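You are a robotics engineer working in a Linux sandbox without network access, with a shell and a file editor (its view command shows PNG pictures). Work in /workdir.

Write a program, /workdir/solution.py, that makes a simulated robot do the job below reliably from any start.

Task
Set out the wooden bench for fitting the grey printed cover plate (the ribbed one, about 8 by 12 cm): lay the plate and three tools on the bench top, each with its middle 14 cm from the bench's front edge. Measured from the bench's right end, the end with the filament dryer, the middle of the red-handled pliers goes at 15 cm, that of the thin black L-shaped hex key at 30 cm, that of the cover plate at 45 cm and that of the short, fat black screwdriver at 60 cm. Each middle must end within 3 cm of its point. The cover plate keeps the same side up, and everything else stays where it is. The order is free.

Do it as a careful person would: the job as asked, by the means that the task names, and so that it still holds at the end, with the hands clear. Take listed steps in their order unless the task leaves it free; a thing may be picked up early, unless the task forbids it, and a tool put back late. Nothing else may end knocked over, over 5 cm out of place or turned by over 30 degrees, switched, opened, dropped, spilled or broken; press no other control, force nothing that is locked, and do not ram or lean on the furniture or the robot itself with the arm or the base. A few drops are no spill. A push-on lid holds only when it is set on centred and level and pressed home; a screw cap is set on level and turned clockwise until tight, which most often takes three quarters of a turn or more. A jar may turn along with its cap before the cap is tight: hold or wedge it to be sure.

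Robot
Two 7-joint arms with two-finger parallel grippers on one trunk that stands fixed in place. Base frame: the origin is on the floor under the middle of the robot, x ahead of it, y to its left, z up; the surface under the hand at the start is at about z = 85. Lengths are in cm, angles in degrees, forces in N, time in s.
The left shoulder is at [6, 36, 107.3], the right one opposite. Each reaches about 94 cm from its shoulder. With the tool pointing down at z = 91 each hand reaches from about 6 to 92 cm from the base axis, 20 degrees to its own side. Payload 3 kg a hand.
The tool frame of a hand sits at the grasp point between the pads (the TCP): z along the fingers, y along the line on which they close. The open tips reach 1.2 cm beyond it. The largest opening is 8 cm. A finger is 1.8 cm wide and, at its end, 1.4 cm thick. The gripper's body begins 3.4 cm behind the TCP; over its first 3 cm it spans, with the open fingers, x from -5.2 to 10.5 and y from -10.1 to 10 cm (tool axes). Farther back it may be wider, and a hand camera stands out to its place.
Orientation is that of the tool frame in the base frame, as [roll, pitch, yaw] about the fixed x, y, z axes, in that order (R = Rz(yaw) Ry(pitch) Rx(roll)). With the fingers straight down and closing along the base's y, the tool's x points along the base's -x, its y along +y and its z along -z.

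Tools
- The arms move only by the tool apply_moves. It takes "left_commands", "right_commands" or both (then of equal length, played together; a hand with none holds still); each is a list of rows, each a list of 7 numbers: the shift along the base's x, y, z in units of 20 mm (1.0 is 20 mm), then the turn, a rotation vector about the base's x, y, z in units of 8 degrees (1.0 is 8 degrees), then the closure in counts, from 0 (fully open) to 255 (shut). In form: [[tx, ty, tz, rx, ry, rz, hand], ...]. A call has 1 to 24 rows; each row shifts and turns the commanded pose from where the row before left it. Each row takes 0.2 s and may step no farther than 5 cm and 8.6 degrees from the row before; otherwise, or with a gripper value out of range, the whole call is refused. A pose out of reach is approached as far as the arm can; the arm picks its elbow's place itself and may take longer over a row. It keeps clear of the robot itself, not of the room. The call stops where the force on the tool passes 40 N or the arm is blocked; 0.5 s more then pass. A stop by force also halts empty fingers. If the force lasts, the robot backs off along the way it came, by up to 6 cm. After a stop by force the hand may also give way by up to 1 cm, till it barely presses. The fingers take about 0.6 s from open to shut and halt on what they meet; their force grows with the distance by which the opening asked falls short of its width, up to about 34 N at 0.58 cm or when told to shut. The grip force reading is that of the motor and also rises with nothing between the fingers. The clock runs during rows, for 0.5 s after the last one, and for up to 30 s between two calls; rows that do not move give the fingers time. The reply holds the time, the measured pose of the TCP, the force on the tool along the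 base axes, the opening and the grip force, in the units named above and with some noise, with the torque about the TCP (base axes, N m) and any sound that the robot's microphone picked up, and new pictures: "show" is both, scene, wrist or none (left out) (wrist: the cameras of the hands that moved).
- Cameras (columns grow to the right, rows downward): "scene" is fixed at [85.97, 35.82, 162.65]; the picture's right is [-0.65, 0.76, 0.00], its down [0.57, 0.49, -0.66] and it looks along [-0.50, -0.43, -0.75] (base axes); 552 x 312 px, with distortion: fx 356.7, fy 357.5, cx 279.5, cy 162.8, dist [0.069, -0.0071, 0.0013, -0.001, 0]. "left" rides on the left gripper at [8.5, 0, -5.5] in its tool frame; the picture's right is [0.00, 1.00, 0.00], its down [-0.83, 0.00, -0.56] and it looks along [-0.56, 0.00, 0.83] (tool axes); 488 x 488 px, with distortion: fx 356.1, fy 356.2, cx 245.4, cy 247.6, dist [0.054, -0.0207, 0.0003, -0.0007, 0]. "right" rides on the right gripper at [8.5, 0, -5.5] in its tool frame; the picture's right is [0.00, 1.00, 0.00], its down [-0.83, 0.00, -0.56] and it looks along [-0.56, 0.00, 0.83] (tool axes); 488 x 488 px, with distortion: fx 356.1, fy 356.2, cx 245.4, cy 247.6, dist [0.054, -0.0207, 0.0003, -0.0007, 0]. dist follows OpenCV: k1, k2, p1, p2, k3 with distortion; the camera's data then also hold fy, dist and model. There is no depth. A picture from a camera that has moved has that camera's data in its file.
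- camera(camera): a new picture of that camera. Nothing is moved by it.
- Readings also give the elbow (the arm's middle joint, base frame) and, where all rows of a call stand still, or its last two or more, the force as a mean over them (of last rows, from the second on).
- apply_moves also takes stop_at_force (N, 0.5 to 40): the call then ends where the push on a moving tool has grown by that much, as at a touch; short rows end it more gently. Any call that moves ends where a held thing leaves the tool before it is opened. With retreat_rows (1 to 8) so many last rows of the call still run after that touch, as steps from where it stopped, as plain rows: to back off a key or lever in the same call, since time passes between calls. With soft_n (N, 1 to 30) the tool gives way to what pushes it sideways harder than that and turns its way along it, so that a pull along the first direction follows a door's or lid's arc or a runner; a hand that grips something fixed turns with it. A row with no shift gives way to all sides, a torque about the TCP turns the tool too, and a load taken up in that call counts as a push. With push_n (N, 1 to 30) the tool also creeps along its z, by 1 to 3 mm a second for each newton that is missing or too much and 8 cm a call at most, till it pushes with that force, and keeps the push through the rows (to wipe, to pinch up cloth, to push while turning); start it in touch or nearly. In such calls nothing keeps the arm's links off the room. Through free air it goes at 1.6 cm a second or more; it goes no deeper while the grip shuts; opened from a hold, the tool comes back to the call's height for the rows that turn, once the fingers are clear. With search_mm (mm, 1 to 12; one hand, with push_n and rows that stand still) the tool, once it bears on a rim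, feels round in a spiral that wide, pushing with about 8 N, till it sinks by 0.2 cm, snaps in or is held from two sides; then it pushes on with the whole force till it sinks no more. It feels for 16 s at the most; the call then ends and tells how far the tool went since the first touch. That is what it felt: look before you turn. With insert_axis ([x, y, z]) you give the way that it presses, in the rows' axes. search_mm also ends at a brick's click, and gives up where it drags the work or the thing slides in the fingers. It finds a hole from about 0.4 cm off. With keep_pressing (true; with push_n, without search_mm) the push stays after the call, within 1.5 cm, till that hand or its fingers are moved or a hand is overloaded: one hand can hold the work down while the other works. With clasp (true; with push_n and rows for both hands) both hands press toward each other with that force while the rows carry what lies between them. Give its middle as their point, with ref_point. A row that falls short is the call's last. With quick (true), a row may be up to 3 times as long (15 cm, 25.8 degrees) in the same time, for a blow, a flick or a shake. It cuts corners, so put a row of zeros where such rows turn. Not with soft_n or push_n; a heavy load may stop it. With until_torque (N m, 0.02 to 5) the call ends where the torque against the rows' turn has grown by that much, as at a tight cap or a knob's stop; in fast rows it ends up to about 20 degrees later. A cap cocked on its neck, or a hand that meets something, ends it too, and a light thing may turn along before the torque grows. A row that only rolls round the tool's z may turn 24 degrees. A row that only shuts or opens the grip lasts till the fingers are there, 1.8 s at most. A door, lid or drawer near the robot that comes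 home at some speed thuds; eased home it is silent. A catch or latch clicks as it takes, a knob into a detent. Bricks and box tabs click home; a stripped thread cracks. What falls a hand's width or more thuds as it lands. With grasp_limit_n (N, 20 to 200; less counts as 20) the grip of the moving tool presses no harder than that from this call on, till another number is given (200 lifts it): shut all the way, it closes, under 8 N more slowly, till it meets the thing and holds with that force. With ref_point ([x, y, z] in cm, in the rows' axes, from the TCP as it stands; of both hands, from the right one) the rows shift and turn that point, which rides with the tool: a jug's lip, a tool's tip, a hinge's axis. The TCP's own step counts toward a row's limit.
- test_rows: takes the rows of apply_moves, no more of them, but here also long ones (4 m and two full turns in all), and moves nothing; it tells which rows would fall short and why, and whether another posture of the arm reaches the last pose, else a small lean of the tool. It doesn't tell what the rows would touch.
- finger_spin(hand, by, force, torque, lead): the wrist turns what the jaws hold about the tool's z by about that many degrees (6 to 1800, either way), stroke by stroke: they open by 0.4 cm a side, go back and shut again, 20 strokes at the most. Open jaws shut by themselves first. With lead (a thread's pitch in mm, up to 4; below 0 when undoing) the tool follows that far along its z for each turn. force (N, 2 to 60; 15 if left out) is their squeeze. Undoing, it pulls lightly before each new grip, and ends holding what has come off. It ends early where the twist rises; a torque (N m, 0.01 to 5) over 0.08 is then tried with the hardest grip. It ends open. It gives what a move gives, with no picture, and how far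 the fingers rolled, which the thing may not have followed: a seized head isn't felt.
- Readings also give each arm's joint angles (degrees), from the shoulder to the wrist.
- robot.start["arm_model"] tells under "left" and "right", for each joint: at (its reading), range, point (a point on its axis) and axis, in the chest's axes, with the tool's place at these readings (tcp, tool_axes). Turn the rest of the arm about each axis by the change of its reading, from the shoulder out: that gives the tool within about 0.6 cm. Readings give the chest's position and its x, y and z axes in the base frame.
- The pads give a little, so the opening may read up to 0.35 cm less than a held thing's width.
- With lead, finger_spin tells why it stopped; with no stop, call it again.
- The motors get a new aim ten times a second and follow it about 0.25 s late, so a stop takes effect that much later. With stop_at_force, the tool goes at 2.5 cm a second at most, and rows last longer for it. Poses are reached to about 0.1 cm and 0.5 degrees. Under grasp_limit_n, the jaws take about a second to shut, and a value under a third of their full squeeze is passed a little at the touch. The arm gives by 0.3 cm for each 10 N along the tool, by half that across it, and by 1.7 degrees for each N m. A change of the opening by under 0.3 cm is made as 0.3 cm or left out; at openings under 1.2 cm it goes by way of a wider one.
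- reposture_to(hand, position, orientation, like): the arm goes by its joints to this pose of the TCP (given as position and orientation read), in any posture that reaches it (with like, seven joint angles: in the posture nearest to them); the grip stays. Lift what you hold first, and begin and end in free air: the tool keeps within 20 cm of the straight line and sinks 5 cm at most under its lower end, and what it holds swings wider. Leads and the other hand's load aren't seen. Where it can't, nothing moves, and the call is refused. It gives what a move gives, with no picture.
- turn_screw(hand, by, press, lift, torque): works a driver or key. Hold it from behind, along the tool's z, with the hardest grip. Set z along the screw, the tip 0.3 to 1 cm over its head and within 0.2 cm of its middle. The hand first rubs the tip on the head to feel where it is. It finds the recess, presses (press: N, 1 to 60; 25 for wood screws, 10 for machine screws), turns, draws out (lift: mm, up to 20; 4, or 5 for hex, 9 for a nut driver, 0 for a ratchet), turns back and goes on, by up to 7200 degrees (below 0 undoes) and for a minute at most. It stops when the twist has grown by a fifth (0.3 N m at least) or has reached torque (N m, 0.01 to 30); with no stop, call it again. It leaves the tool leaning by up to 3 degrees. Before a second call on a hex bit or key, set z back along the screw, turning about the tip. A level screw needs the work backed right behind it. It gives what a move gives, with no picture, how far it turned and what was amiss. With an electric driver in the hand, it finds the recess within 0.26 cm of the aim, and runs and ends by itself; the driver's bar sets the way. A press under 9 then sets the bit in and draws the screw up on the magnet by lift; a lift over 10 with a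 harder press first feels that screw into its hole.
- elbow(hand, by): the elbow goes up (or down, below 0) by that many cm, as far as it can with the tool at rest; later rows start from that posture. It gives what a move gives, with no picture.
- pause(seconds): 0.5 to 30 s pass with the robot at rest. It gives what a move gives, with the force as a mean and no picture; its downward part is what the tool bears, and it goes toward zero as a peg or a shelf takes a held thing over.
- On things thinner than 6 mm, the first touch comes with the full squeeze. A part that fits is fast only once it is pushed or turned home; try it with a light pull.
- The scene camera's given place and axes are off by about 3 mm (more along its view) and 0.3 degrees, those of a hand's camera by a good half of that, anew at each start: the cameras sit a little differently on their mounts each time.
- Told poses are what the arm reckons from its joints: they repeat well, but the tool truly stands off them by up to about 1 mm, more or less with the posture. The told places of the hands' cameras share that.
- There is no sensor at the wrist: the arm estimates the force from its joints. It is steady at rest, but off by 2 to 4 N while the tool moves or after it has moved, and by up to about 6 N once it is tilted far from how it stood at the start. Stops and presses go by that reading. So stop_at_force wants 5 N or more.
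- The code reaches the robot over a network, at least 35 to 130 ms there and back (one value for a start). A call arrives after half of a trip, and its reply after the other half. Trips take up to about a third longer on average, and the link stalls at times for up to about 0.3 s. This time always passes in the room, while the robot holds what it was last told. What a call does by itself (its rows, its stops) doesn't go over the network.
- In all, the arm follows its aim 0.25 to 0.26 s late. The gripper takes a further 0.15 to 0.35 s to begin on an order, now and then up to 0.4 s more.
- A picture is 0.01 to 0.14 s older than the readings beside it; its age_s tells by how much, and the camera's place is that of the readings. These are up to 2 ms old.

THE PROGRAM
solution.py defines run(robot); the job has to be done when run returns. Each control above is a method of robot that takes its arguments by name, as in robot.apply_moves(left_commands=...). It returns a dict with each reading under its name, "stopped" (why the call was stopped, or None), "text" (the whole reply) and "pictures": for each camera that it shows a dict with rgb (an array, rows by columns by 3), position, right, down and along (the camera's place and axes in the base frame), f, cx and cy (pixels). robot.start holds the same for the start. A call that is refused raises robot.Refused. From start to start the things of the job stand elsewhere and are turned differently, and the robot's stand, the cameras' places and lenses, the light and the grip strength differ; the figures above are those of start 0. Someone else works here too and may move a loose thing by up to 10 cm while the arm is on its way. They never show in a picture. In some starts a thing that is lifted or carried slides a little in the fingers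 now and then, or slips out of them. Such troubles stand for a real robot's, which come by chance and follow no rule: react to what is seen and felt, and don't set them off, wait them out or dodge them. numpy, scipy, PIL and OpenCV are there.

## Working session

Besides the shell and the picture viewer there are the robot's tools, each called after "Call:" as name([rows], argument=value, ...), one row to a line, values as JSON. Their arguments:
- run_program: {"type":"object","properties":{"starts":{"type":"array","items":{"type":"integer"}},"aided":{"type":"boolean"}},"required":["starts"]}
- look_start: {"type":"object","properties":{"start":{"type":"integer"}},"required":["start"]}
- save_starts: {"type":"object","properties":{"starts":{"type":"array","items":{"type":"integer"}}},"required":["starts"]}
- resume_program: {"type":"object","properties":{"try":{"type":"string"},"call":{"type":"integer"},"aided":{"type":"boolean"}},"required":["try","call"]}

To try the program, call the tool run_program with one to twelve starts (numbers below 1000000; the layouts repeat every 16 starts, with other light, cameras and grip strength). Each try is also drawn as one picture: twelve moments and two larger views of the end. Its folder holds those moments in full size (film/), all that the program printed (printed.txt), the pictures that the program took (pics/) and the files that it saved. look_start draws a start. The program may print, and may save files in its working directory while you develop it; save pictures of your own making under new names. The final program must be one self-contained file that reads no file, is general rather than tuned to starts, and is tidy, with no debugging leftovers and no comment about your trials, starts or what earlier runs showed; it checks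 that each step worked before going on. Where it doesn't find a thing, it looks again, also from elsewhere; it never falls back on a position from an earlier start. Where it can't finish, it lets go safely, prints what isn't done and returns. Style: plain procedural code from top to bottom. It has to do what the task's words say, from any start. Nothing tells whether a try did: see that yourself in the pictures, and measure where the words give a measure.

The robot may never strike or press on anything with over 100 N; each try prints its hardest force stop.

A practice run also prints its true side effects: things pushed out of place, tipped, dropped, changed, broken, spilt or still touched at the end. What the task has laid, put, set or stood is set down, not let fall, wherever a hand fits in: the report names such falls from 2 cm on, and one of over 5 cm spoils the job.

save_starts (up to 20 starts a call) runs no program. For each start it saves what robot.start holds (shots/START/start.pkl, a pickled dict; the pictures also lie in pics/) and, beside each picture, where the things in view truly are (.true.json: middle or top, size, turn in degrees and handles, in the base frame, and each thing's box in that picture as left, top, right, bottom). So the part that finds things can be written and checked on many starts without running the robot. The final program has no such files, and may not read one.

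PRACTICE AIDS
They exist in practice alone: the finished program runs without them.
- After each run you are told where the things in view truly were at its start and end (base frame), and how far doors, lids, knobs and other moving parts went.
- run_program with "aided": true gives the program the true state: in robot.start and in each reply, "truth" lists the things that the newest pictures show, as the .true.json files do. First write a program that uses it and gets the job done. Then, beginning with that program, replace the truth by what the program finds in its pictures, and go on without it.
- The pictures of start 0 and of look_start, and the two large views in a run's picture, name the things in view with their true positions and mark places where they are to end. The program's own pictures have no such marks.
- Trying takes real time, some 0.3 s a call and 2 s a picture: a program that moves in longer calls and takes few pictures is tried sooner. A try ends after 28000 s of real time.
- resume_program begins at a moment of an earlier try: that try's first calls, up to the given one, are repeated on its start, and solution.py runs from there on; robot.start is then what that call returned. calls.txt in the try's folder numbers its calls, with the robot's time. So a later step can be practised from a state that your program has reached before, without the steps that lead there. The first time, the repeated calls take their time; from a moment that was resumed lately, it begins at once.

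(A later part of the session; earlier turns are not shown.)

```bash
cd /workdir; head -60 runs/013_start32/log.txt | cut -c1-260
```

```text
  [find_bench] {'origin': array([ 30.00646982, -43.57081166,  85.        ]), 'yaw': np.float64(-0.4000000000001762)} back 40.25
  [match] #3 h45 cover plate [27.99, 40.17, 180.33, 0.0] fit 0.86 shown 0.75
  [survey] t9.8 n2 {'hex key': [7.75, 72.42, -0.05, 0.0], 'screwdriver': [23.04, 67.36, 269.01, 0.0], 'cover plate': [27.86, 40.54, 1.1, 0.0], 'pliers': [30.49, 25.25, 279.57, -0.76]}
  [match] #5 h26 pliers [30.61, 25.25, 280.27, -0.41] fit 0.98 shown 1.00
  [best_grip] right pliers None 
  [best_hook] right spot [0.17, 2.72, 1.8] yaw 81 lean 20 open 8.0 clear 5.75 room 3.5
  [match] #6 h12 pliers [30.69, 25.26, 280.36, -0.81] fit 0.97 shown 0.95
  [match] #7 h8 pliers [34.65, 23.49, 233.57, 99.65] fit 0.63 shown 0.79
  [work_on] ==== right pliers: the approach was broken off
  [match] #9 h45 cover plate [28.05, 40.26, 1.11, 0.0] fit 0.93 shown 0.75
  [survey] t30.5 n2 {'pliers': [26.62, 22.79, 308.36, 25.35], 'cover plate': [27.9, 40.55, 0.88, 0.0], 'hex key': [7.73, 72.49, 0.53, 0.0], 'screwdriver': [23.08, 67.4, 269.08, 0.0]}
  [match] #10 h26 pliers [26.63, 22.81, 308.75, 25.04] fit 0.97 shown 1.00
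  [best_grip] right pliers spot [0.6, 0.0, 1.4] yaw -360 lean 0 open 8.0 clear 7.74 room 3.9
  [best_route] [[-12.63, -7.81]] overlap 0.00
  [match] #11 h15 pliers [26.9, 22.68, 307.92, 24.07] fit 0.95 shown 0.99
  [match] #12 h11 pliers [26.73, 22.93, 308.02, 24.16] fit 0.97 shown 0.90
  [shift] t45.8 right by [-0.05, 0.05, -2.02] -> [27.24, 22.23, 3.3] gap 8.0 F [-0.1, 0.5, 0.6] 
  [shift] t47.4 right by [0.03, -0.03, -1.9] -> [27.29, 22.17, 1.41] gap 8.0 F [-0.1, 0.4, -0.7] 
  [shift] t49.3 right by [0, 0, 0] -> [27.32, 22.19, 1.43] gap 4.84 F [0.1, -0.3, -1.1] 
  [best_route] [[-12.9, -7.68]] overlap 0.00
  [shift] t50.4 right by [0.0, 0.0, 1.5] -> [27.28, 22.2, 2.91] gap 4.84 F [1.3, -1.3, -3.1] 
  [shift] t52.7 right by [-12.9, -7.68, 0.0] -> [14.71, 14.67, 2.92] gap 3.04 F [1.5, 0.0, -0.6] stopped in row 8 (right hand): the held thing left the tool; the commanded pose is now the
  [work_on] ==== right pliers: held up on the way
  [shift] t53.5 right by [0, 0, 0] -> [14.68, 14.66, 2.92] gap 0.0 F [1.6, 0.2, -0.9] 
  [match] #14 h45 cover plate [28.08, 40.21, 0.46, 0.0] fit 0.86 shown 0.75
  [survey] t64.3 n2 {'pliers': [18.46, 17.26, 309.87, -0.27], 'cover plate': [27.87, 40.5, 1.3, 0.0], 'hex key': [7.87, 72.48, 0.59, 0.0], 'screwdriver': [23.08, 67.37, 268.93, 0.0]}
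  [match] #15 h26 pliers [18.4, 17.2, 310.45, -0.32] fit 0.97 shown 1.00
  [best_grip] right pliers spot [0.6, 0.0, 1.4] yaw -360 lean 0 open 7.2 clear 8.65 room 12.3
  [best_route] [[-4.4, -2.2]] overlap 0.00
  [match] #16 h15 pliers [18.6, 17.18, 309.27, -0.64] fit 0.97 shown 0.90
  [match] #17 h11 pliers [18.51, 17.32, 309.51, -0.93] fit 0.97 shown 0.90
  [shift] t78.9 right by [-0.02, -0.05, -2.08] -> [18.82, 16.66, 3.33] gap 7.21 F [0.4, -2.8, -0.3] 
  [shift] t80.6 right by [-0.02, 0.08, -1.93] -> [18.85, 16.8, 1.33] gap 7.21 F [0.0, 0.6, 1.1] 
  [shift] t82.3 right by [0, 0, 0] -> [18.84, 16.79, 1.37] gap 4.8 F [-0.3, 0.5, -0.6] 
  [best_route] [[-4.4, -2.2]] overlap 0.00
  [shift] t83.4 right by [0.0, 0.0, 1.5] -> [18.79, 16.77, 2.97] gap 4.8 F [1.6, -0.1, -4.5] 
  [shift] t84.6 right by [-4.4, -2.2, 0.0] -> [14.44, 14.58, 2.9] gap 4.8 F [0.7, -0.8, -4.5] 
  [work_on] ==== right pliers: None
  [shift] t86.8 right by [0.0, 0.0, -1.62] -> [14.39, 14.6, 1.36] gap 4.8 F [-0.5, -0.3, 0.5] stopped in row 5 (right hand): the force on the tool changed by as much as was asked; the 
  [shift] t88.0 right by [0, 0, 0] -> [14.4, 14.6, 1.36] gap 6.4 F [-0.4, 0.0, 0.8] 
  [match] #19 h45 cover plate [28.0, 40.17, 180.26, 0.0] fit 0.86 shown 0.75
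  [survey] t98.3 n2 {'pliers': [14.19, 15.11, 309.49, -0.35], 'cover plate': [27.87, 40.53, 0.06, 0.0], 'hex key': [7.77, 72.45, 0.62, 0.0], 'screwdriver': [23.04, 67.31, 269.03, 0.0]}
  [match] #20 h26 hex key [7.86, 72.44, 0.73, 0.0] fit 0.95 shown 1.00
  [best_grip] left hex key spot [1.0, -1.55, 1.08] yaw 0 lean 0 open 3.0 clear 10.00 room 26.1
  [best_route] [[6.14, -42.44]] overlap 0.00
  [match] #21 h15 hex key [7.79, 72.44, 0.06, 0.0] fit 0.96 shown 1.00
  [match] #22 h11 hex key [7.83, 72.43, 0.72, 0.0] fit 0.97 shown 0.75
  [shift] t114.3 left by [-0.01, 0.01, -2.02] -> [8.86, 70.84, 3.04] gap 2.96 F [-0.3, 0.6, 0.4] 
  [shift] t116.2 left by [-0.07, 0.05, -1.96] -> [8.76, 70.89, 1.27] gap 2.96 F [-0.1, 1.0, 0.0] stopped in row 5 (left hand): the force on the tool passed its limit at 40 N (the readings
  [shift] t117.4 left by [0, 0, 0] -> [8.76, 70.89, 1.26] gap 0.46 F [-0.3, 1.1, -0.4] 
  [best_route] [[6.21, -42.44]] overlap 0.00
  [shift] t118.5 left by [0.0, 0.0, 1.5] -> [8.78, 70.88, 2.73] gap 0.46 F [0.1, -1.1, -0.2] 
  [shift] t123.5 left by [6.21, -42.44, 0.0] -> [15.0, 28.53, 2.63] gap 0.46 F [-0.9, 1.9, -2.3] 
  [work_on] ==== left hex key: None
  [shift] t125.0 left by [0.0, 0.0, -1.41] -> [15.02, 28.52, 1.34] gap 0.46 F [0.5, -0.6, -0.2] 
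  [shift] t126.0 left by [0, 0, 0] -> [15.02, 28.52, 1.35] gap 2.06 F [0.6, -0.5, -0.1] 
  [match] #23 h45 hex key [38.9, 69.84, 89.48, 0.0] fit 0.69 shown 1.00
  [match] #23 h45 cover plate [28.01, 40.16, 180.36, 0.0] fit 0.86 shown 0.75
  [survey] t138.7 n2 {'hex key': [14.01, 30.2, 0.11, 0.0], 'screwdriver': [23.09, 67.44, 269.74, 0.0], 'cover plate': [27.88, 40.56, 1.25, 0.0], 'pliers': [14.12, 15.15, 309.41, -0.28]}
  [match] #25 h26 screwdriver [23.16, 67.43, 269.26, 0.0] fit 0.98 shown 1.00
```

```bash
cd /workdir; grep -n "" runs/013_start44/log.txt | sed -n '24,80p' | cut -c1-260
```

```text
24:  [shift] t51.5 right by [0, 0, 0] -> [24.42, 24.37, 1.43] gap 4.83 F [1.3, -2.2, 1.2] 
25:  [best_route] [[-10.32, -9.93]] overlap 0.00
26:  [shift] t52.5 right by [0.0, 0.0, 1.5] -> [24.36, 24.35, 2.86] gap 4.83 F [0.1, -1.4, -1.5] 
27:  [shift] t54.6 right by [-10.32, -9.93, 0.0] -> [14.08, 14.47, 2.9] gap 4.83 F [1.8, -0.4, -1.2] 
28:  [work_on] ==== right pliers: None
29:  [shift] t56.0 right by [0.0, 0.0, -1.49] -> [14.1, 14.43, 1.43] gap 4.83 F [0.7, -0.3, -1.2] 
30:  [shift] t57.1 right by [0, 0, 0] -> [14.11, 14.42, 1.44] gap 6.43 F [0.6, -0.3, 0.8] 
31:  [match] #13 h45 hex key [31.25, 8.26, 150.65, 0.0] fit 0.60 shown 1.00
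32:  [match] #14 h45 cover plate [35.33, 40.19, 0.91, 0.0] fit 0.65 shown 0.88
33:  [survey] t67.5 n2 {'pliers': [13.76, 14.99, 281.04, -0.24], 'cover plate': [35.23, 40.74, 0.09, 0.0], 'hex key': [8.14, 78.26, 0.23, 0.0], 'screwdriver': [25.28, 66.43, 268.52, 0.0]}
34:  [match] #15 h26 hex key [8.28, 78.22, 0.21, 0.0] fit 0.96 shown 1.00
35:  [best_grip] left hex key spot [1.0, -1.55, 1.08] yaw 0 lean 0 open 3.0 clear 10.50 room 25.5
36:  [best_route] [[5.72, -42.22]] overlap 0.00
37:  [match] #16 h15 hex key [8.33, 78.22, 0.53, 0.0] fit 0.92 shown 1.00
38:  [match] #17 h11 hex key [8.38, 78.22, -0.01, 0.0] fit 0.94 shown 0.75
39:  [shift] t79.9 left by [-0.06, -0.05, -1.95] -> [9.31, 76.74, 3.11] gap 3.02 F [0.0, 0.3, 1.0] 
40:  [shift] t81.7 left by [0.03, -0.06, -2.03] -> [9.34, 76.59, 1.24] gap 3.02 F [-2.2, 1.1, 4.3] 
41:  [shift] t82.9 left by [0, 0, 0] -> [9.36, 76.61, 1.23] gap 2.27 F [0.4, 0.7, 0.5] stopped in row 1 (left hand): the force on the tool passed its limit at 40 N (the readings
42:  [work_on] ==== left hex key: the grip missed
43:  [shift] t83.8 left by [0, 0, 0] -> [9.36, 76.6, 1.23] gap 0.48 F [0.0, 0.4, 0.1] 
44:  [shift] t84.5 left by [0.0, 0.0, -0.04] -> [9.36, 76.6, 1.24] gap 0.48 F [0.0, 0.3, 0.1] 
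45:  [shift] t85.7 left by [0, 0, 0] -> [9.36, 76.6, 1.24] gap 2.1 F [0.0, 0.4, 0.1] 
46:  [match] #18 h45 cover plate [35.27, 40.36, 0.38, 0.0] fit 0.68 shown 0.88
47:  [match] #19 h45 hex key [31.32, 8.2, 150.43, 0.0] fit 0.62 shown 1.00
48:  [survey] t96.2 n2 {'hex key': [8.12, 78.2, 0.4, 0.0], 'screwdriver': [25.24, 66.58, 268.76, 0.0], 'pliers': [13.94, 14.92, 280.46, -0.05], 'cover plate': [35.49, 40.68, -0.18, 0.0]}
49:  [match] #20 h26 hex key [8.37, 78.07, 0.61, 0.0] fit 0.95 shown 1.00
50:  [best_grip] left hex key spot [0.0, -1.55, 1.08] yaw 0 lean 0 open 3.0 clear 9.50 room 26.4
51:  [best_route] [[5.63, -44.07]] overlap 0.00
52:  [match] #21 h14 hex key [8.36, 78.12, -0.12, 0.0] fit 0.92 shown 1.00
53:  [match] #22 h11 hex key [8.56, 78.06, 0.75, 0.0] fit 0.95 shown 0.75
54:  [shift] t111.3 left by [0.04, -0.04, -1.98] -> [8.42, 76.52, 3.14] gap 3.04 F [1.9, 0.5, 0.2] 
55:  [shift] t113.3 left by [-0.06, 0.06, -2.06] -> [8.31, 76.59, 1.26] gap 3.04 F [0.6, 0.9, 2.7] stopped in row 6 (left hand): the force on the tool changed by as much as was asked; the c
56:  [shift] t114.5 left by [0, 0, 0] -> [8.31, 76.59, 1.26] gap 0.48 F [0.6, 0.9, 2.5] 
57:  [best_route] [[5.64, -44.12]] overlap 0.00
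58:  [shift] t115.5 left by [0.0, 0.0, 1.5] -> [8.37, 76.55, 2.8] gap 0.55 F [1.8, 0.8, 1.0] 
59:  [shift] t116.0 left by [5.64, -44.12, 0.0] -> [8.44, 76.1, 2.7] gap 0.0 F [-1.2, 0.4, -0.1] stopped in row 1 (left hand): the held thing left the tool; the commanded pose is now the 
60:  [work_on] ==== left hex key: slipped out of the fingers
61:  [match] #23 h45 cover plate [35.3, 40.22, 0.71, 0.0] fit 0.66 shown 0.88
62:  [survey] t126.1 n2 {'hex key': [8.15, 78.3, -0.82, 0.0], 'screwdriver': [25.26, 66.43, 268.58, 0.0], 'pliers': [13.98, 14.9, 280.96, -0.32], 'cover plate': [35.58, 40.64, 0.19, 0.0]}
63:  [match] #25 h26 hex key [8.39, 78.2, -0.8, 0.0] fit 0.97 shown 1.00
64:  [best_grip] left hex key spot [0.0, -1.55, 1.08] yaw 0 lean 0 open 3.0 clear 9.50 room 26.4
65:  [best_route] [[5.61, -44.2]] overlap 0.00
66:  [match] #26 h15 hex key [8.42, 78.21, -0.74, 0.0] fit 0.94 shown 1.00
67:  [match] #27 h11 hex key [8.45, 78.19, -0.43, 0.0] fit 0.91 shown 0.75
68:  [shift] t138.7 left by [0.05, -0.02, -1.98] -> [8.46, 76.67, 3.1] gap 3.04 F [0.7, 0.4, 0.9] 
69:  [shift] t140.5 left by [-0.05, -0.01, -2.02] -> [8.42, 76.58, 1.23] gap 3.04 F [-1.6, -0.1, 4.7] 
70:  [shift] t141.6 left by [0, 0, 0] -> [8.37, 76.65, 1.24] gap 0.48 F [-0.1, 0.7, 5.6] 
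71:  [best_route] [[5.58, -44.21]] overlap 0.00
72:  [shift] t142.6 left by [0.0, 0.0, 1.5] -> [8.4, 76.59, 2.53] gap 0.48 F [0.8, 0.7, -0.3] 
73:  [shift] t147.8 left by [5.58, -44.21, 0.0] -> [14.0, 32.48, 2.56] gap 0.48 F [0.1, 0.4, 1.7] 
74:  [work_on] ==== left hex key: None
75:  [shift] t149.1 left by [0.0, 0.0, -1.38] -> [14.02, 32.5, 1.23] gap 0.48 F [1.7, 0.8, 1.3] 
76:  [shift] t150.2 left by [0, 0, 0] -> [14.01, 32.5, 1.23] gap 2.08 F [1.7, 0.8, 0.8] 
77:  [match] #28 h45 hex key [38.74, 69.92, 88.84, 0.0] fit 0.70 shown 1.00
78:  [survey] t160.9 n2 {'hex key': [14.04, 34.07, -1.32, 0.0], 'screwdriver': [25.35, 66.54, 268.71, 0.0], 'pliers': [13.95, 14.91, 280.81, -0.3], 'cover plate': [35.47, 40.64, 0.04, 0.0]}
79:  [match] #30 h26 hex key [13.99, 34.09, -1.19, 0.0] fit 0.95 shown 1.00
80:  [best_grip] right hex key spot [0.0, -1.55, 1.08] yaw 0 lean 0 open 3.0 clear 6.00 room 20.8
```

```bash
cd /workdir; head -40 runs/013_start34/log.txt | cut -c1-260
```

```text
  [find_bench] {'origin': array([ 44.585, -43.725,  85.   ]), 'yaw': np.float64(-1.7763568394002505e-13)} back 40.0
  [match] #3 h45 cover plate [26.84, 39.75, 179.38, 0.0] fit 0.92 shown 0.75
  [match] #4 h45 hex key [31.38, 8.19, 150.37, 0.0] fit 0.62 shown 1.00
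  [survey] t8.6 n2 {'hex key': [8.7, 71.93, 0.03, 0.0], 'screwdriver': [24.69, 54.75, 269.58, 0.0], 'cover plate': [26.16, 39.93, 0.45, 0.0], 'pliers': [32.33, 23.61, 279.02, -0.37]}
  [match] #5 h26 pliers [32.4, 23.67, 279.06, -0.42] fit 0.97 shown 1.00
  [best_grip] right pliers None 
  [best_hook] right spot [0.17, 2.72, 1.8] yaw 81 lean 20 open 8.0 clear 4.50 room 1.5
  [match] #6 h12 pliers [32.43, 23.71, 279.54, -1.17] fit 0.95 shown 0.95
  [match] #7 h8 pliers [32.33, 23.7, 280.18, -1.81] fit 0.96 shown 0.86
  [shift] t21.5 right by [0.72, -0.07, -1.98] -> [35.1, 23.94, 3.83] gap 8.01 F [-0.6, 0.7, 1.6] 
  [shift] t23.5 right by [0.04, 0.06, -2.03] -> [35.23, 23.98, 2.48] gap 8.01 F [1.1, -0.1, 2.4] stopped in row 6 (right hand): the force on the tool changed by as much as was asked; the 
  [shift] t24.6 right by [-0.1, 0.02, -0.68] -> [35.22, 23.98, 2.43] gap 8.01 F [1.0, 1.1, 2.8] stopped in row 2 (right hand): the force on the tool changed by as much as was asked; the 
  [work_on] ==== right pliers: a finger met something
  [match] #8 h45 hex key [31.37, 8.13, 150.72, 0.0] fit 0.61 shown 1.00
  [match] #9 h45 cover plate [26.78, 39.8, 179.85, 0.0] fit 0.92 shown 0.75
  [survey] t33.0 n2 {'pliers': [32.28, 23.66, 280.94, -0.17], 'cover plate': [26.23, 39.89, 0.55, 0.0], 'hex key': [8.74, 71.93, -0.03, 0.0], 'screwdriver': [24.7, 54.72, 269.86, 0.0]}
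  [match] #10 h26 pliers [32.35, 23.61, 281.07, -0.37] fit 0.97 shown 1.00
  [best_grip] right pliers None 
  [best_hook] right spot [0.17, 2.72, 1.8] yaw 81 lean 20 open 8.0 clear 4.25 room 1.5
  [best_press] right pliers spot [4.6, 0.0, 2.61] yaw -281 lean 15 open 0.3
  [best_route] [[-5.0, 0.0]] overlap 0.00
  [match] #11 h14 pliers [32.34, 23.58, 281.73, -0.84] fit 0.96 shown 0.87
  [match] #12 h10 pliers [32.29, 23.54, 283.22, -2.1] fit 0.94 shown 0.69
  [shift] t48.5 right by [-0.09, 0.06, -2.77] -> [33.32, 19.06, 2.42] gap 0.36 F [0.5, -0.3, 0.8] stopped in row 7 (right hand): the force on the tool changed by as much as was asked; the 
  [shift] t49.2 right by [0.0, 0.0, -0.25] -> [33.26, 19.06, 2.39] gap 0.34 F [2.4, -1.2, 4.7] 
  [shift] t51.8 right by [-5.0, 0.0, 0.0] -> [28.29, 19.2, 2.36] gap 0.34 F [2.8, 1.2, 3.7] 
  [work_on] ==== right pliers: None
  [match] #14 h45 cover plate [26.79, 39.74, -0.54, 0.0] fit 0.92 shown 0.75
  [survey] t61.2 n2 {'pliers': [30.81, 23.0, 245.82, -0.2], 'cover plate': [26.26, 39.84, 0.3, 0.0], 'hex key': [8.75, 71.94, 0.34, 0.0], 'screwdriver': [24.71, 54.73, 268.43, 0.0]}
  [match] #15 h26 pliers [30.84, 22.95, 246.14, -0.56] fit 0.96 shown 1.00
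  [best_grip] right pliers spot [5.4, 0.0, 1.4] yaw -180 lean 0 open 4.6 clear 4.84 room 1.2
  [best_hook] right spot [0.17, 2.72, 1.8] yaw 81 lean 28 open 8.0 clear 3.50 room 0.9
  [best_press] right pliers spot [4.6, 0.0, 2.61] yaw -246 lean 15 open 0.3
  [best_route] [[-5.0, 0.0]] overlap 0.00
  [match] #16 h14 pliers [30.9, 23.07, 246.55, -0.7] fit 0.93 shown 0.98
  [match] #17 h10 pliers [30.83, 23.13, 246.84, -0.58] fit 0.94 shown 0.86
  [shift] t76.8 right by [0.05, -0.02, -2.77] -> [29.04, 18.92, 2.37] gap 0.39 F [1.0, -0.2, 2.2] stopped in row 7 (right hand): the force on the tool changed by as much as was asked; the 
  [shift] t77.5 right by [0.0, 0.0, -0.25] -> [29.07, 18.91, 2.32] gap 0.39 F [1.0, -0.4, 5.3] 
  [shift] t80.1 right by [-5.06, -0.13, 0.0] -> [24.2, 18.8, 2.35] gap 0.36 F [4.3, 1.4, 3.9] 
  [work_on] ==== right pliers: None
```

```bash
cd /workdir; ls runs/013_start32 | head -30; grep -n "40 N" runs/013_start32/calls.txt runs/013_start44/calls.txt | cut -c1-600; sed -n '60,70p' runs/013_start32/calls.txt | cut -c1-400; echo; grep -h "left by .* -> .*, 1\.[0-9]*\] gap [23]\.[09]" runs/01[0-3]*/log.txt | cut -c1-170
```

```text
calls.txt
film
film.png
log.txt
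pics
printed.txt
solution.py
space006.png
space011.png
space016.png
space021.png
space026.png
space031.png
views.pkl
60 93.1 s apply_moves
61 93.2 s camera
62 98.3 s apply_moves
63 98.4 s camera
64 103.6 s apply_moves
65 106.2 s apply_moves
66 106.4 s camera
67 109.9 s apply_moves
68 110.9 s apply_moves
69 111.0 s camera
70 112.3 s apply_moves

  [shift] t80.8 left by [0.07, -0.07, -1.9] -> [9.45, 71.08, 1.2] gap 2.99 F [-2.2, 1.0, 5.1] 
  [shift] t86.6 left by [-0.0, -0.07, -2.0] -> [18.23, 81.12, 1.23] gap 3.0 F [0.1, -2.4, 0.3] stopped in row 6 (left hand): the force on the tool changed by as much as w
  [shift] t135.9 left by [0.01, -0.08, -1.96] -> [24.19, 76.76, 1.23] gap 3.03 F [0.7, -0.5, 0.5] stopped in row 5 (left hand): the force on the tool changed by as much a
  [shift] t149.7 left by [0, 0, 0] -> [15.11, 28.49, 1.19] gap 2.05 F [-1.6, 0.1, -0.3] 
  [shift] t83.0 left by [0.08, -0.07, -1.87] -> [21.83, 78.29, 1.19] gap 3.0 F [0.0, 0.4, 3.6] 
  [shift] t111.7 left by [-0.01, -0.01, -2.02] -> [14.9, 65.74, 1.19] gap 3.03 F [-0.5, 2.0, 0.9] 
  [shift] t87.6 left by [-0.01, -0.01, -1.91] -> [10.45, 71.87, 1.26] gap 3.04 F [0.5, -1.0, 0.4] 
  [shift] t97.7 left by [0, 0, 0] -> [15.03, 28.51, 1.21] gap 2.05 F [-1.2, 0.6, 1.0] 
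  [shift] t87.7 left by [0.03, -0.02, -2.05] -> [14.69, 75.29, 1.23] gap 2.99 F [-0.5, -1.8, 3.8] 
  [shift] t97.4 left by [0, 0, 0] -> [15.09, 34.26, 1.21] gap 2.03 F [0.1, -2.8, 3.0] 
  [shift] t88.3 left by [-0.02, -0.01, -2.05] -> [21.88, 68.3, 1.29] gap 3.04 F [-0.6, 0.7, 2.0] 
  [shift] t99.5 left by [0, 0, 0] -> [14.98, 28.5, 1.28] gap 2.03 F [0.6, -1.1, 1.4] 
  [shift] t118.8 left by [0.05, -0.02, -2.01] -> [9.28, 70.03, 1.3] gap 2.99 F [-0.1, 0.0, 0.8] stopped in row 6 (left hand): the force on the tool changed by as much as 
  [shift] t128.6 left by [0, 0, 0] -> [15.04, 28.48, 1.33] gap 2.05 F [1.7, 2.9, 2.6] 
  [shift] t121.5 left by [0.03, -0.0, -1.91] -> [10.14, 77.5, 1.23] gap 3.0 F [0.4, 0.1, 3.3] 
  [shift] t132.5 left by [0, 0, 0] -> [14.95, 28.49, 1.24] gap 2.05 F [0.7, -2.3, 4.2] 
  [shift] t108.8 left by [0.01, 0.01, -2.0] -> [8.54, 69.89, 1.18] gap 2.98 F [-0.5, 1.8, 2.8] 
  [shift] t118.7 left by [0, 0, 0] -> [15.08, 28.62, 1.18] gap 2.08 F [-0.4, 0.2, 1.0] 
  [shift] t144.1 left by [-0.05, 0.0, -2.07] -> [15.1, 68.34, 1.21] gap 3.0 F [-1.5, 1.4, 4.9] 
  [shift] t153.2 left by [0, 0, 0] -> [14.99, 30.52, 1.24] gap 2.05 F [0.4, 1.9, 1.0] 
  [shift] t109.3 left by [0.01, 0.02, -1.97] -> [10.44, 71.56, 1.23] gap 3.02 F [-0.1, -0.2, 1.4] 
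  [shift] t118.9 left by [0, 0, 0] -> [15.01, 34.45, 1.22] gap 2.07 F [0.6, -1.5, 1.0] 
  [shift] t86.8 left by [0.02, -0.01, -1.97] -> [19.74, 79.18, 1.23] gap 3.03 F [-0.9, -1.7, 3.4] stopped in row 5 (left hand): the force on the tool changed by as much a
  [shift] t98.1 left by [0, 0, 0] -> [14.96, 34.31, 1.25] gap 2.04 F [1.4, -3.6, 3.1] 
  [shift] t105.2 left by [0.02, -0.05, -1.98] -> [9.26, 82.72, 1.18] gap 3.04 F [1.2, -0.1, 3.6] 
  [shift] t116.2 left by [0, 0, 0] -> [14.93, 34.48, 1.15] gap 2.04 F [1.1, -1.5, 3.5] 
  [shift] t110.0 left by [-0.02, -0.05, -2.02] -> [23.46, 80.03, 1.23] gap 3.03 F [-0.9, 0.7, 3.6] 
  [shift] t122.0 left by [0, 0, 0] -> [15.03, 34.47, 1.27] gap 2.07 F [-0.4, 0.3, 1.8] 
  [shift] t117.1 left by [0.01, 0.02, -1.99] -> [11.13, 71.85, 1.22] gap 3.05 F [0.2, -0.4, 0.7] stopped in row 5 (left hand): the force on the tool changed by as much as
  [shift] t127.8 left by [0, 0, 0] -> [14.84, 28.49, 1.21] gap 2.07 F [0.1, -1.9, 0.3] 
  [shift] t89.3 left by [-0.04, -0.04, -2.0] -> [14.59, 75.43, 1.24] gap 2.97 F [-1.3, 0.2, 3.9] 
  [shift] t110.7 left by [0.05, 0.03, -1.9] -> [12.15, 72.14, 1.23] gap 3.01 F [-1.2, 0.0, 4.2] 
  [shift] t121.2 left by [0, 0, 0] -> [14.87, 28.59, 1.24] gap 2.07 F [0.8, -0.1, 3.1] 
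  [shift] t116.2 left by [-0.07, 0.05, -1.96] -> [8.76, 70.89, 1.27] gap 2.96 F [-0.1, 1.0, 0.0] stopped in row 5 (left hand): the force on the tool passed its limit at 4
  [shift] t126.0 left by [0, 0, 0] -> [15.02, 28.52, 1.35] gap 2.06 F [0.6, -0.5, -0.1] 
  [shift] t85.2 left by [-0.04, 0.01, -1.96] -> [17.52, 81.14, 1.23] gap 2.96 F [-0.2, 1.4, 4.3] 
  [shift] t98.9 left by [0, 0, 0] -> [15.16, 28.45, 1.23] gap 2.04 F [-0.2, -0.7, 2.9] 
  [shift] t139.0 left by [-0.02, -0.03, -1.91] -> [9.69, 70.33, 1.22] gap 3.04 F [-1.0, -0.2, 4.0] 
  [shift] t148.8 left by [0, 0, 0] -> [14.98, 28.3, 1.23] gap 2.08 F [0.2, -0.2, 2.6] 
  [shift] t117.5 left by [-0.06, 0.01, -2.07] -> [18.52, 87.62, 1.28] gap 3.06 F [-1.4, -0.8, 5.1] 
  [shift] t129.0 left by [0, 0, 0] -> [14.7, 34.47, 1.34] gap 2.05 F [-1.4, 0.7, 0.5] 
  [shift] t87.7 left by [0.02, -0.05, -1.99] -> [10.19, 77.19, 1.24] gap 3.02 F [1.4, -1.5, 2.9] stopped in row 5 (left hand): the force on the tool changed by as much as
  [shift] t99.1 left by [0, 0, 0] -> [15.11, 28.46, 1.24] gap 2.06 F [-0.3, -1.3, 1.6] 
  [shift] t81.7 left by [0.03, -0.06, -2.03] -> [9.34, 76.59, 1.24] gap 3.02 F [-2.2, 1.1, 4.3] 
  [shift] t113.3 left by [-0.06, 0.06, -2.06] -> [8.31, 76.59, 1.26] gap 3.04 F [0.6, 0.9, 2.7] stopped in row 6 (left hand): the force on the tool changed by as much as 
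  [shift] t140.5 left by [-0.05, -0.01, -2.02] -> [8.42, 76.58, 1.23] gap 3.04 F [-1.6, -0.1, 4.7] 
  [shift] t150.2 left by [0, 0, 0] -> [14.01, 32.5, 1.23] gap 2.08 F [1.7, 0.8, 0.8] 
  [shift] t87.5 left by [-0.04, -0.02, -2.04] -> [8.17, 73.18, 1.25] gap 2.98 F [1.6, -0.2, 2.2] stopped in row 6 (left hand): the force on the tool changed by as much as
  [shift] t98.2 left by [0, 0, 0] -> [14.94, 30.44, 1.22] gap 2.04 F [-0.3, -2.4, 5.1] 
```

View /workdir/runs/013_start34/film.png

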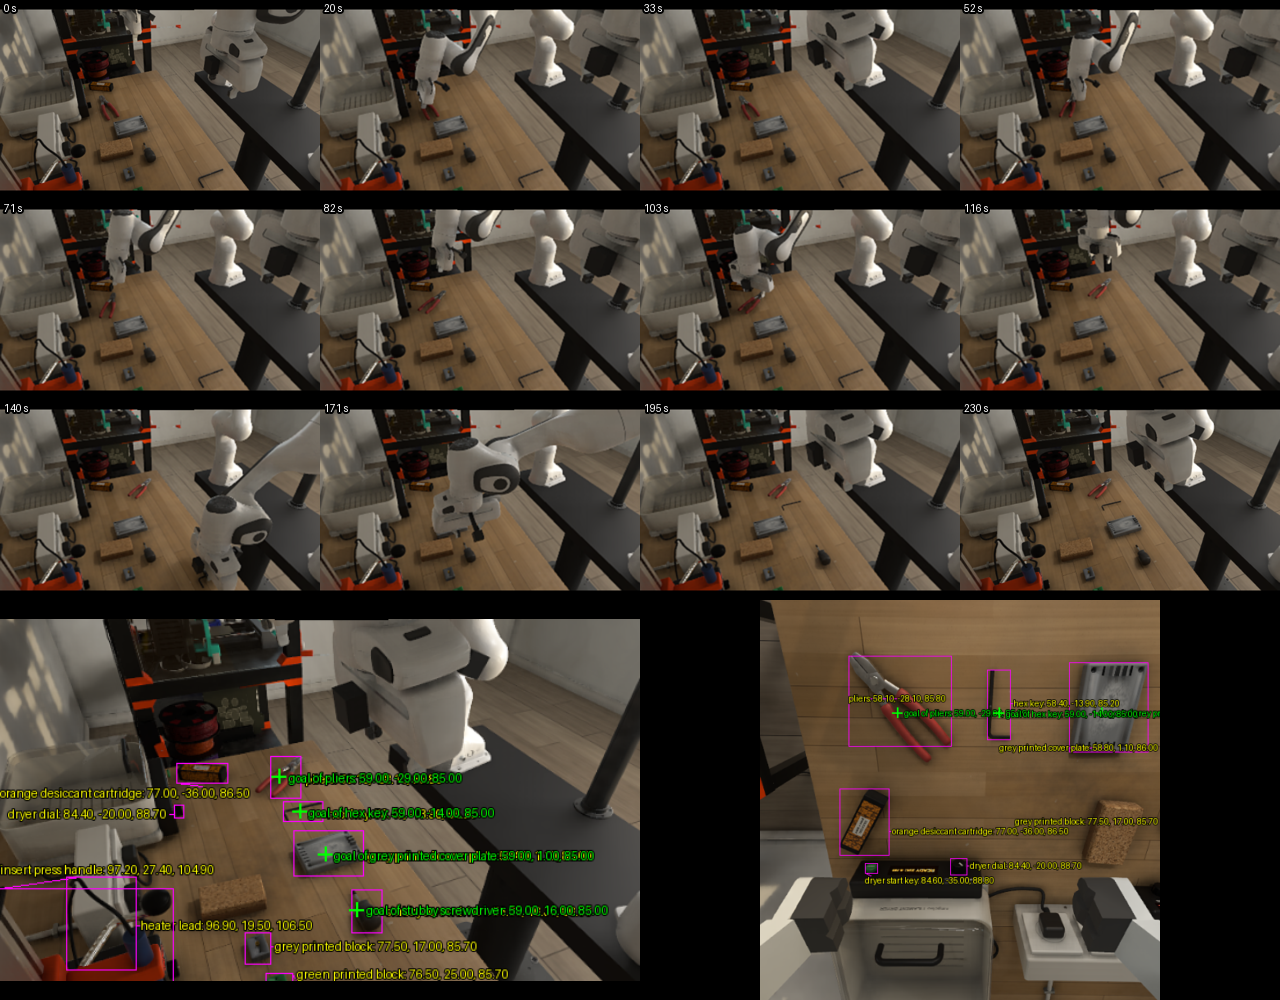

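```bash
cd /workdir; grep -h -A4 "best_hook\] right spot" runs/01[0-3]*/log.txt | grep -E "best_hook|shift" | cut -c1-170; ls runs/013_start34/pics | head -20; python - <<'E'
import json,glob
f=glob.glob('/workdir/shots/2/pics/*scene*.true.json') or glob.glob('/workdir/shots/2/**/*.true.json',recursive=True)
d=json.load(open(f[0]))
for t in (d if isinstance(d,list) else d.get('things',d)):
    if 'dryer' in str(t): print(t)
E
```

```text
  [best_hook] right spot [0.17, 2.72, 1.8] yaw 81 lean 20 open 8.0 clear 5.95 room 3.3
  [shift] t19.9 right by [0.58, 0.02, -1.88] -> [33.63, 25.41, 3.85] gap 8.01 F [-0.7, 2.0, -0.4] 
  [shift] t21.7 right by [0.12, -0.0, -2.05] -> [33.87, 25.38, 1.91] gap 8.01 F [-0.4, 0.6, 0.0] 
  [best_hook] right spot [0.17, 2.72, 1.8] yaw 81 lean 20 open 8.0 clear 6.00 room 3.9
  [shift] t21.9 right by [0.64, 0.04, -1.94] -> [32.82, 24.18, 3.85] gap 8.0 F [-0.3, -1.3, 1.3] 
  [shift] t23.7 right by [0.05, -0.0, -2.05] -> [32.97, 24.21, 1.95] gap 8.0 F [3.2, -0.1, 3.0] 
  [best_hook] right spot [0.17, 2.72, 1.8] yaw 81 lean 20 open 8.0 clear 5.00 room 1.8
  [shift] t20.6 right by [0.65, 0.0, -2.08] -> [34.84, 22.42, 3.76] gap 7.99 F [-1.2, 1.2, 2.0] 
  [shift] t22.1 right by [0.04, 0.04, -1.96] -> [34.89, 22.46, 1.79] gap 7.99 F [-1.0, 0.9, 1.8] 
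  [best_hook] right spot [0.17, 2.72, 1.8] yaw 81 lean 28 open 8.0 clear 1.75 room 0.0
  [shift] t22.5 right by [0.92, -0.03, -2.1] -> [37.71, 23.1, 3.78] gap 8.01 F [0.9, -2.1, 0.9] 
  [shift] t24.1 right by [0.03, 0.02, -1.98] -> [37.81, 23.07, 1.88] gap 8.01 F [1.8, -0.6, 6.6] 
  [best_hook] right spot [0.17, 2.74, 1.8] yaw 81 lean 28 open 8.0 clear 2.00 room 0.4
  [shift] t22.8 right by [0.93, 0.02, -1.95] -> [37.82, 22.88, 3.79] gap 7.99 F [-0.5, -1.1, 2.3] 
  [shift] t24.3 right by [0.01, 0.06, -1.99] -> [37.93, 22.92, 2.12] gap 7.99 F [2.7, 0.0, 6.0] 
  [best_hook] right spot [0.17, 2.72, 1.8] yaw 81 lean 20 open 8.0 clear 5.50 room 6.5
  [shift] t22.1 right by [0.65, -0.03, -2.02] -> [30.46, 22.45, 3.8] gap 8.0 F [-0.6, -2.9, 0.3] 
  [shift] t24.1 right by [-0.02, 0.04, -2.0] -> [30.41, 22.48, 2.21] gap 8.0 F [0.5, -2.8, 1.1] stopped in row 6 (right hand): the force on the tool changed by as much as
  [best_hook] right spot [0.17, 2.72, 1.8] yaw 81 lean 20 open 8.0 clear 4.50 room 1.6
  [shift] t21.7 right by [0.61, -0.03, -1.98] -> [35.29, 23.91, 3.81] gap 8.01 F [1.7, 0.1, 1.5] 
  [shift] t23.5 right by [0.04, 0.03, -2.01] -> [35.33, 23.9, 1.74] gap 8.01 F [2.2, 0.5, 2.5] 
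  [best_hook] right spot [0.17, 2.72, 1.8] yaw 81 lean 20 open 8.0 clear 5.50 room 2.7
  [shift] t23.2 right by [0.63, 0.03, -2.03] -> [34.36, 25.25, 3.7] gap 8.0 F [-1.0, -0.7, -1.4] 
  [shift] t24.8 right by [-0.01, -0.04, -1.9] -> [34.46, 25.19, 1.98] gap 8.0 F [1.8, -0.8, 1.9] 
  [best_hook] right spot [0.17, 2.72, 1.8] yaw 81 lean 20 open 8.0 clear 5.00 room 2.7
  [shift] t21.6 right by [0.71, -0.04, -1.9] -> [34.52, 25.28, 3.81] gap 7.99 F [-0.4, 0.4, 0.4] 
  [shift] t23.4 right by [0.0, 0.01, -2.01] -> [34.54, 25.27, 1.73] gap 7.99 F [0.3, 0.2, 0.5] 
  [best_hook] right spot [0.17, 2.72, 1.8] yaw 81 lean 28 open 8.0 clear 3.00 room 1.1
  [best_hook] right spot [0.74, 3.67, 1.8] yaw 68 lean 20 open 8.0 clear 5.25 room 3.6
  [shift] t43.8 right by [0.59, -0.25, -2.01] -> [31.28, 23.62, 3.73] gap 8.0 F [-0.2, 0.3, 1.3] 
  [shift] t45.4 right by [-0.05, -0.03, -1.93] -> [31.2, 23.54, 1.96] gap 8.0 F [1.5, -0.4, 3.7] 
  [best_hook] right spot [0.17, 2.72, 1.8] yaw 81 lean 20 open 8.0 clear 4.75 room 1.8
  [shift] t23.1 right by [0.65, 0.02, -1.95] -> [34.91, 22.75, 3.94] gap 8.02 F [1.6, 0.5, -1.6] 
  [shift] t24.9 right by [0.01, 0.01, -2.14] -> [34.89, 22.77, 1.76] gap 8.02 F [0.6, 0.2, -0.2] 
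  [best_hook] right spot [0.17, 2.72, 1.8] yaw 81 lean 20 open 8.0 clear 6.25 room 5.0
  [shift] t22.4 right by [0.68, 0.03, -1.91] -> [31.85, 24.98, 3.89] gap 8.01 F [-0.3, -0.1, 0.0] 
  [shift] t24.2 right by [0.03, -0.03, -2.09] -> [31.88, 24.92, 1.75] gap 8.01 F [0.6, -0.7, -0.3] 
  [best_hook] right spot [0.17, 2.73, 1.8] yaw 81 lean 20 open 8.0 clear 4.65 room 1.9
  [shift] t22.1 right by [0.74, 0.02, -1.96] -> [35.47, 24.33, 3.82] gap 7.99 F [0.4, 0.9, 0.4] 
  [shift] t24.1 right by [-0.01, -0.02, -2.02] -> [35.57, 24.35, 2.14] gap 7.99 F [1.0, 1.4, 1.8] stopped in row 6 (right hand): the force on the tool changed by as much 
  [best_hook] right spot [0.17, 2.72, 1.8] yaw 81 lean 20 open 8.0 clear 5.00 room 4.9
  [shift] t23.4 right by [0.75, 0.09, -2.03] -> [31.91, 24.95, 3.85] gap 8.0 F [0.0, 0.1, -0.5] 
  [shift] t25.1 right by [0.04, 0.03, -2.05] -> [32.07, 25.02, 1.91] gap 8.0 F [-0.4, 2.6, 2.2] 
  [best_hook] right spot [0.17, 2.72, 1.8] yaw 81 lean 20 open 8.0 clear 6.00 room 6.2
  [shift] t22.0 right by [0.61, -0.01, -1.89] -> [30.79, 23.75, 3.82] gap 8.01 F [0.3, -1.2, -0.8] 
  [shift] t23.8 right by [0.07, 0.06, -2.02] -> [30.87, 23.84, 1.77] gap 8.01 F [-0.7, -0.9, -0.6] 
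  [best_hook] right spot [0.17, 2.72, 1.8] yaw 81 lean 20 open 8.0 clear 5.75 room 3.5
  [best_hook] right spot [0.17, 2.72, 1.8] yaw 81 lean 20 open 8.0 clear 6.25 room 4.3
  [shift] t20.4 right by [0.71, -0.05, -1.99] -> [32.67, 24.25, 3.81] gap 8.0 F [0.0, 0.2, 1.5] 
  [shift] t22.2 right by [0.03, 0.08, -2.01] -> [32.7, 24.34, 1.78] gap 8.0 F [2.0, 1.0, 2.0] 
  [best_hook] right spot [0.17, 2.72, 1.8] yaw 81 lean 20 open 8.0 clear 4.50 room 1.5
  [shift] t21.5 right by [0.72, -0.07, -1.98] -> [35.1, 23.94, 3.83] gap 8.01 F [-0.6, 0.7, 1.6] 
  [shift] t23.5 right by [0.04, 0.06, -2.03] -> [35.23, 23.98, 2.48] gap 8.01 F [1.1, -0.1, 2.4] stopped in row 6 (right hand): the force on the tool changed by as much a
  [best_hook] right spot [0.17, 2.72, 1.8] yaw 81 lean 20 open 8.0 clear 4.25 room 1.5
  [best_hook] right spot [0.17, 2.72, 1.8] yaw 81 lean 28 open 8.0 clear 3.50 room 0.9
  [best_hook] right spot [0.17, 2.72, 1.8] yaw 81 lean 28 open 8.0 clear 2.50 room 0.7
  [shift] t24.8 right by [0.92, -0.09, -1.97] -> [37.28, 23.65, 3.84] gap 8.0 F [1.6, -1.3, 0.4] 
  [shift] t26.6 right by [0.02, 0.04, -2.04] -> [37.26, 23.75, 1.91] gap 8.0 F [2.2, -2.2, 1.9] 
  [best_hook] right spot [0.17, 2.72, 1.8] yaw 81 lean 20 open 8.0 clear 5.14 room 2.7
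  [shift] t22.7 right by [0.7, 0.02, -2.0] -> [34.44, 25.0, 3.87] gap 8.0 F [-0.5, -0.6, 0.7] 
  [shift] t24.5 right by [-0.01, -0.0, -2.07] -> [34.49, 25.04, 1.9] gap 8.0 F [1.6, -0.6, 2.4] 
  [best_hook] right spot [0.17, 2.72, 1.8] yaw 81 lean 20 open 8.0 clear 5.00 room 2.5
  [shift] t22.2 right by [0.67, 0.06, -1.95] -> [34.24, 25.6, 3.89] gap 8.0 F [-0.3, -1.1, 1.1] 
  [shift] t24.7 right by [0.0, -0.01, -2.09] -> [34.16, 25.66, 1.79] gap 8.0 F [0.1, -0.7, 2.0] 
  [best_hook] right spot [0.17, 2.72, 1.8] yaw 81 lean 20 open 8.0 clear 6.25 room 4.6
  [shift] t20.8 right by [0.59, -0.01, -2.01] -> [31.84, 25.06, 3.75] gap 8.0 F [-0.5, -2.2, 1.0] 
  [shift] t22.4 right by [0.1, -0.01, -1.95] -> [31.97, 25.08, 1.81] gap 8.0 F [1.1, -1.0, 1.6] 
  [best_hook] right spot [0.17, 2.72, 1.8] yaw 81 lean 20 open 8.0 clear 6.00 room 6.0
  [shift] t23.0 right by [0.66, 0.02, -1.99] -> [30.91, 23.63, 3.81] gap 7.99 F [-0.2, 0.4, 0.3] 
  [shift] t24.8 right by [0.03, -0.04, -2.01] -> [30.96, 23.6, 1.77] gap 7.99 F [-0.1, -0.5, 1.1] 
000_left.json
000_left.png
000_right.json
000_right.png
000_scene.json
000_scene.png
002_right.json
002_right.png
004_right.json
004_right.png
005_right.json
005_right.png
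007_left.json
007_left.png
010_right.json
010_right.png
014_right.json
014_right.png
017_right.json
017_right.png
{'name': 'dryer dial', 'centre': [84.4, -20.0, 88.7], 'handles': [[84.2, -20.0, 88.7]], 'moves': 'turns', 'axis': [1.0, 0.0, 0.0], 'pivot': [85.1, -20.0, 88.7], 'now': -35.0, 'shut_open': [-35.0, 35.0], 'box': [130, 198, 139, 210]}
{'name': 'dryer start key', 'centre': [84.6, -35.0, 88.8], 'handles': [[84.3, -35.0, 88.8]], 'moves': 'slides', 'axis': [1.0, 0.0, 0.0], 'now': -0.0, 'shut_open': [0.0, 0.3]}
{'name': 'dryer lid', 'centre': [100.6, -27.1, 98.2], 'handles': [[91.5, -27.1, 101.4]], 'moves': 'turns', 'axis': [0.0, 1.0, 0.01], 'pivot': [113.8, -27.1, 96.5], 'now': -0.0, 'shut_open': [0.0, 100.0], 'box': [-13, 138, 111, 256]}
```

```bash
cd /workdir; grep -h -A6 "best_press\] .* cover plate spot" runs/01[1-3]*/log.txt | grep -E "best_press|shift" | cut -c1-150 | head -60
```

```text
  [best_press] right cover plate spot [0.0, 0.0, 3.41] yaw 0 lean 15 open 3.8
  [shift] t273.8 right by [-0.06, 0.09, -2.82] -> [36.04, 39.95, 3.44] gap 3.78 F [0.9, -0.8, 1.7] stopped in row 8 (right hand): the force on the too
  [shift] t274.7 right by [0.0, 0.0, -0.25] -> [35.99, 39.91, 3.44] gap 3.78 F [-0.2, -0.9, 5.6] 
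  [best_press] right cover plate spot [0.0, 0.0, 3.41] yaw -0 lean 15 open 3.8
  [shift] t189.6 right by [0.02, 0.05, -2.84] -> [26.88, 40.97, 3.39] gap 3.78 F [0.8, -1.5, 0.9] stopped in row 8 (right hand): the force on the tool
  [shift] t190.5 right by [0.0, 0.0, -0.25] -> [26.85, 40.93, 3.4] gap 3.78 F [2.7, -2.1, 4.3] 
  [best_press] right cover plate spot [0.0, 0.0, 3.41] yaw 0 lean 15 open 3.8
  [shift] t185.7 right by [0.05, 0.01, -2.81] -> [26.98, 38.56, 3.37] gap 3.86 F [1.1, 0.6, 1.6] stopped in row 8 (right hand): the force on the tool 
  [shift] t186.7 right by [0.0, 0.0, -0.25] -> [26.99, 38.56, 3.37] gap 3.86 F [1.2, 0.1, 5.1] 
  [best_press] right cover plate spot [0.0, 0.0, 3.5] yaw -0 lean 22 open 3.8
  [shift] t183.3 right by [-0.05, -0.03, -2.66] -> [35.41, 40.25, 3.49] gap 3.8 F [0.4, 0.9, -0.1] stopped in row 7 (right hand): the force on the too
  [shift] t184.3 right by [0.0, 0.0, -0.25] -> [35.36, 40.27, 3.49] gap 3.8 F [-0.8, 0.4, 3.2] 
  [best_press] right cover plate spot [0.0, 0.0, 3.41] yaw -0 lean 15 open 3.8
  [shift] t192.7 right by [-0.02, 0.0, -2.74] -> [28.27, 40.67, 3.44] gap 3.85 F [1.2, 0.7, -0.4] stopped in row 7 (right hand): the force on the tool
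  [shift] t193.7 right by [0.0, 0.0, -0.25] -> [28.28, 40.69, 3.43] gap 3.86 F [0.5, 0.3, 4.3] 
  [best_press] right cover plate spot [0.0, 0.0, 3.41] yaw -0 lean 15 open 3.8
  [shift] t161.3 right by [0.07, 0.03, -2.79] -> [35.88, 39.94, 3.38] gap 3.78 F [1.8, 0.5, 2.3] stopped in row 7 (right hand): the force on the tool 
  [shift] t162.2 right by [0.0, 0.0, -0.25] -> [35.86, 39.95, 3.39] gap 3.8 F [2.5, -0.2, 5.0] 
  [best_press] right cover plate spot [0.0, 0.0, 3.41] yaw 0 lean 15 open 3.8
  [shift] t210.0 right by [-0.07, 0.01, -2.89] -> [26.49, 40.04, 3.31] gap 3.82 F [0.1, 0.4, 1.7] stopped in row 8 (right hand): the force on the tool
  [shift] t210.9 right by [0.0, 0.0, -0.25] -> [26.47, 39.99, 3.31] gap 3.82 F [0.2, 1.6, 4.4] 
  [best_press] right cover plate spot [0.0, 0.0, 3.41] yaw -0 lean 15 open 3.8
  [shift] t224.8 right by [0.02, -0.0, -2.88] -> [35.86, 39.88, 3.44] gap 3.76 F [-0.2, -0.9, 1.3] stopped in row 8 (right hand): the force on the too
  [shift] t225.9 right by [0.0, 0.0, -0.25] -> [35.89, 39.87, 3.44] gap 3.77 F [-0.2, -1.1, 4.8] 
  [best_press] right cover plate spot [0.0, 0.0, 3.41] yaw -0 lean 15 open 3.8
  [shift] t160.0 right by [0.05, 0.0, -2.7] -> [36.39, 39.78, 3.42] gap 3.76 F [0.9, -0.1, 1.6] stopped in row 7 (right hand): the force on the tool c
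  [shift] t161.0 right by [0.0, 0.0, -0.25] -> [36.35, 39.73, 3.41] gap 3.76 F [-0.4, -0.3, 4.7] 
  [best_press] right cover plate spot [0.0, 0.0, 3.41] yaw 0 lean 15 open 3.8
  [shift] t155.5 right by [-0.02, 0.06, -2.78] -> [36.12, 40.08, 3.45] gap 3.8 F [-1.4, -0.3, -0.4] stopped in row 7 (right hand): the force on the to
  [shift] t156.4 right by [0.0, 0.0, -0.25] -> [36.1, 40.11, 3.45] gap 3.8 F [-1.2, -1.2, 2.9] 
  [best_press] right cover plate spot [0.0, 0.0, 3.41] yaw -0 lean 15 open 3.8
  [shift] t240.7 right by [0.11, -0.09, -2.71] -> [35.74, 40.78, 3.41] gap 3.78 F [-0.5, -1.7, 2.0] stopped in row 7 (right hand): the force on the to
  [shift] t241.6 right by [0.0, 0.0, -0.25] -> [35.77, 40.78, 3.41] gap 3.78 F [-1.6, -1.6, 5.5] 
  [best_press] right cover plate spot [0.0, 0.0, 3.41] yaw -0 lean 15 open 3.8
  [shift] t189.2 right by [0.04, 0.01, -2.86] -> [35.45, 38.84, 3.4] gap 3.74 F [0.4, -0.2, 1.0] stopped in row 8 (right hand): the force on the tool 
  [shift] t190.2 right by [0.0, 0.0, -0.25] -> [35.48, 38.86, 3.39] gap 3.72 F [-1.2, -0.9, 5.0] 
```

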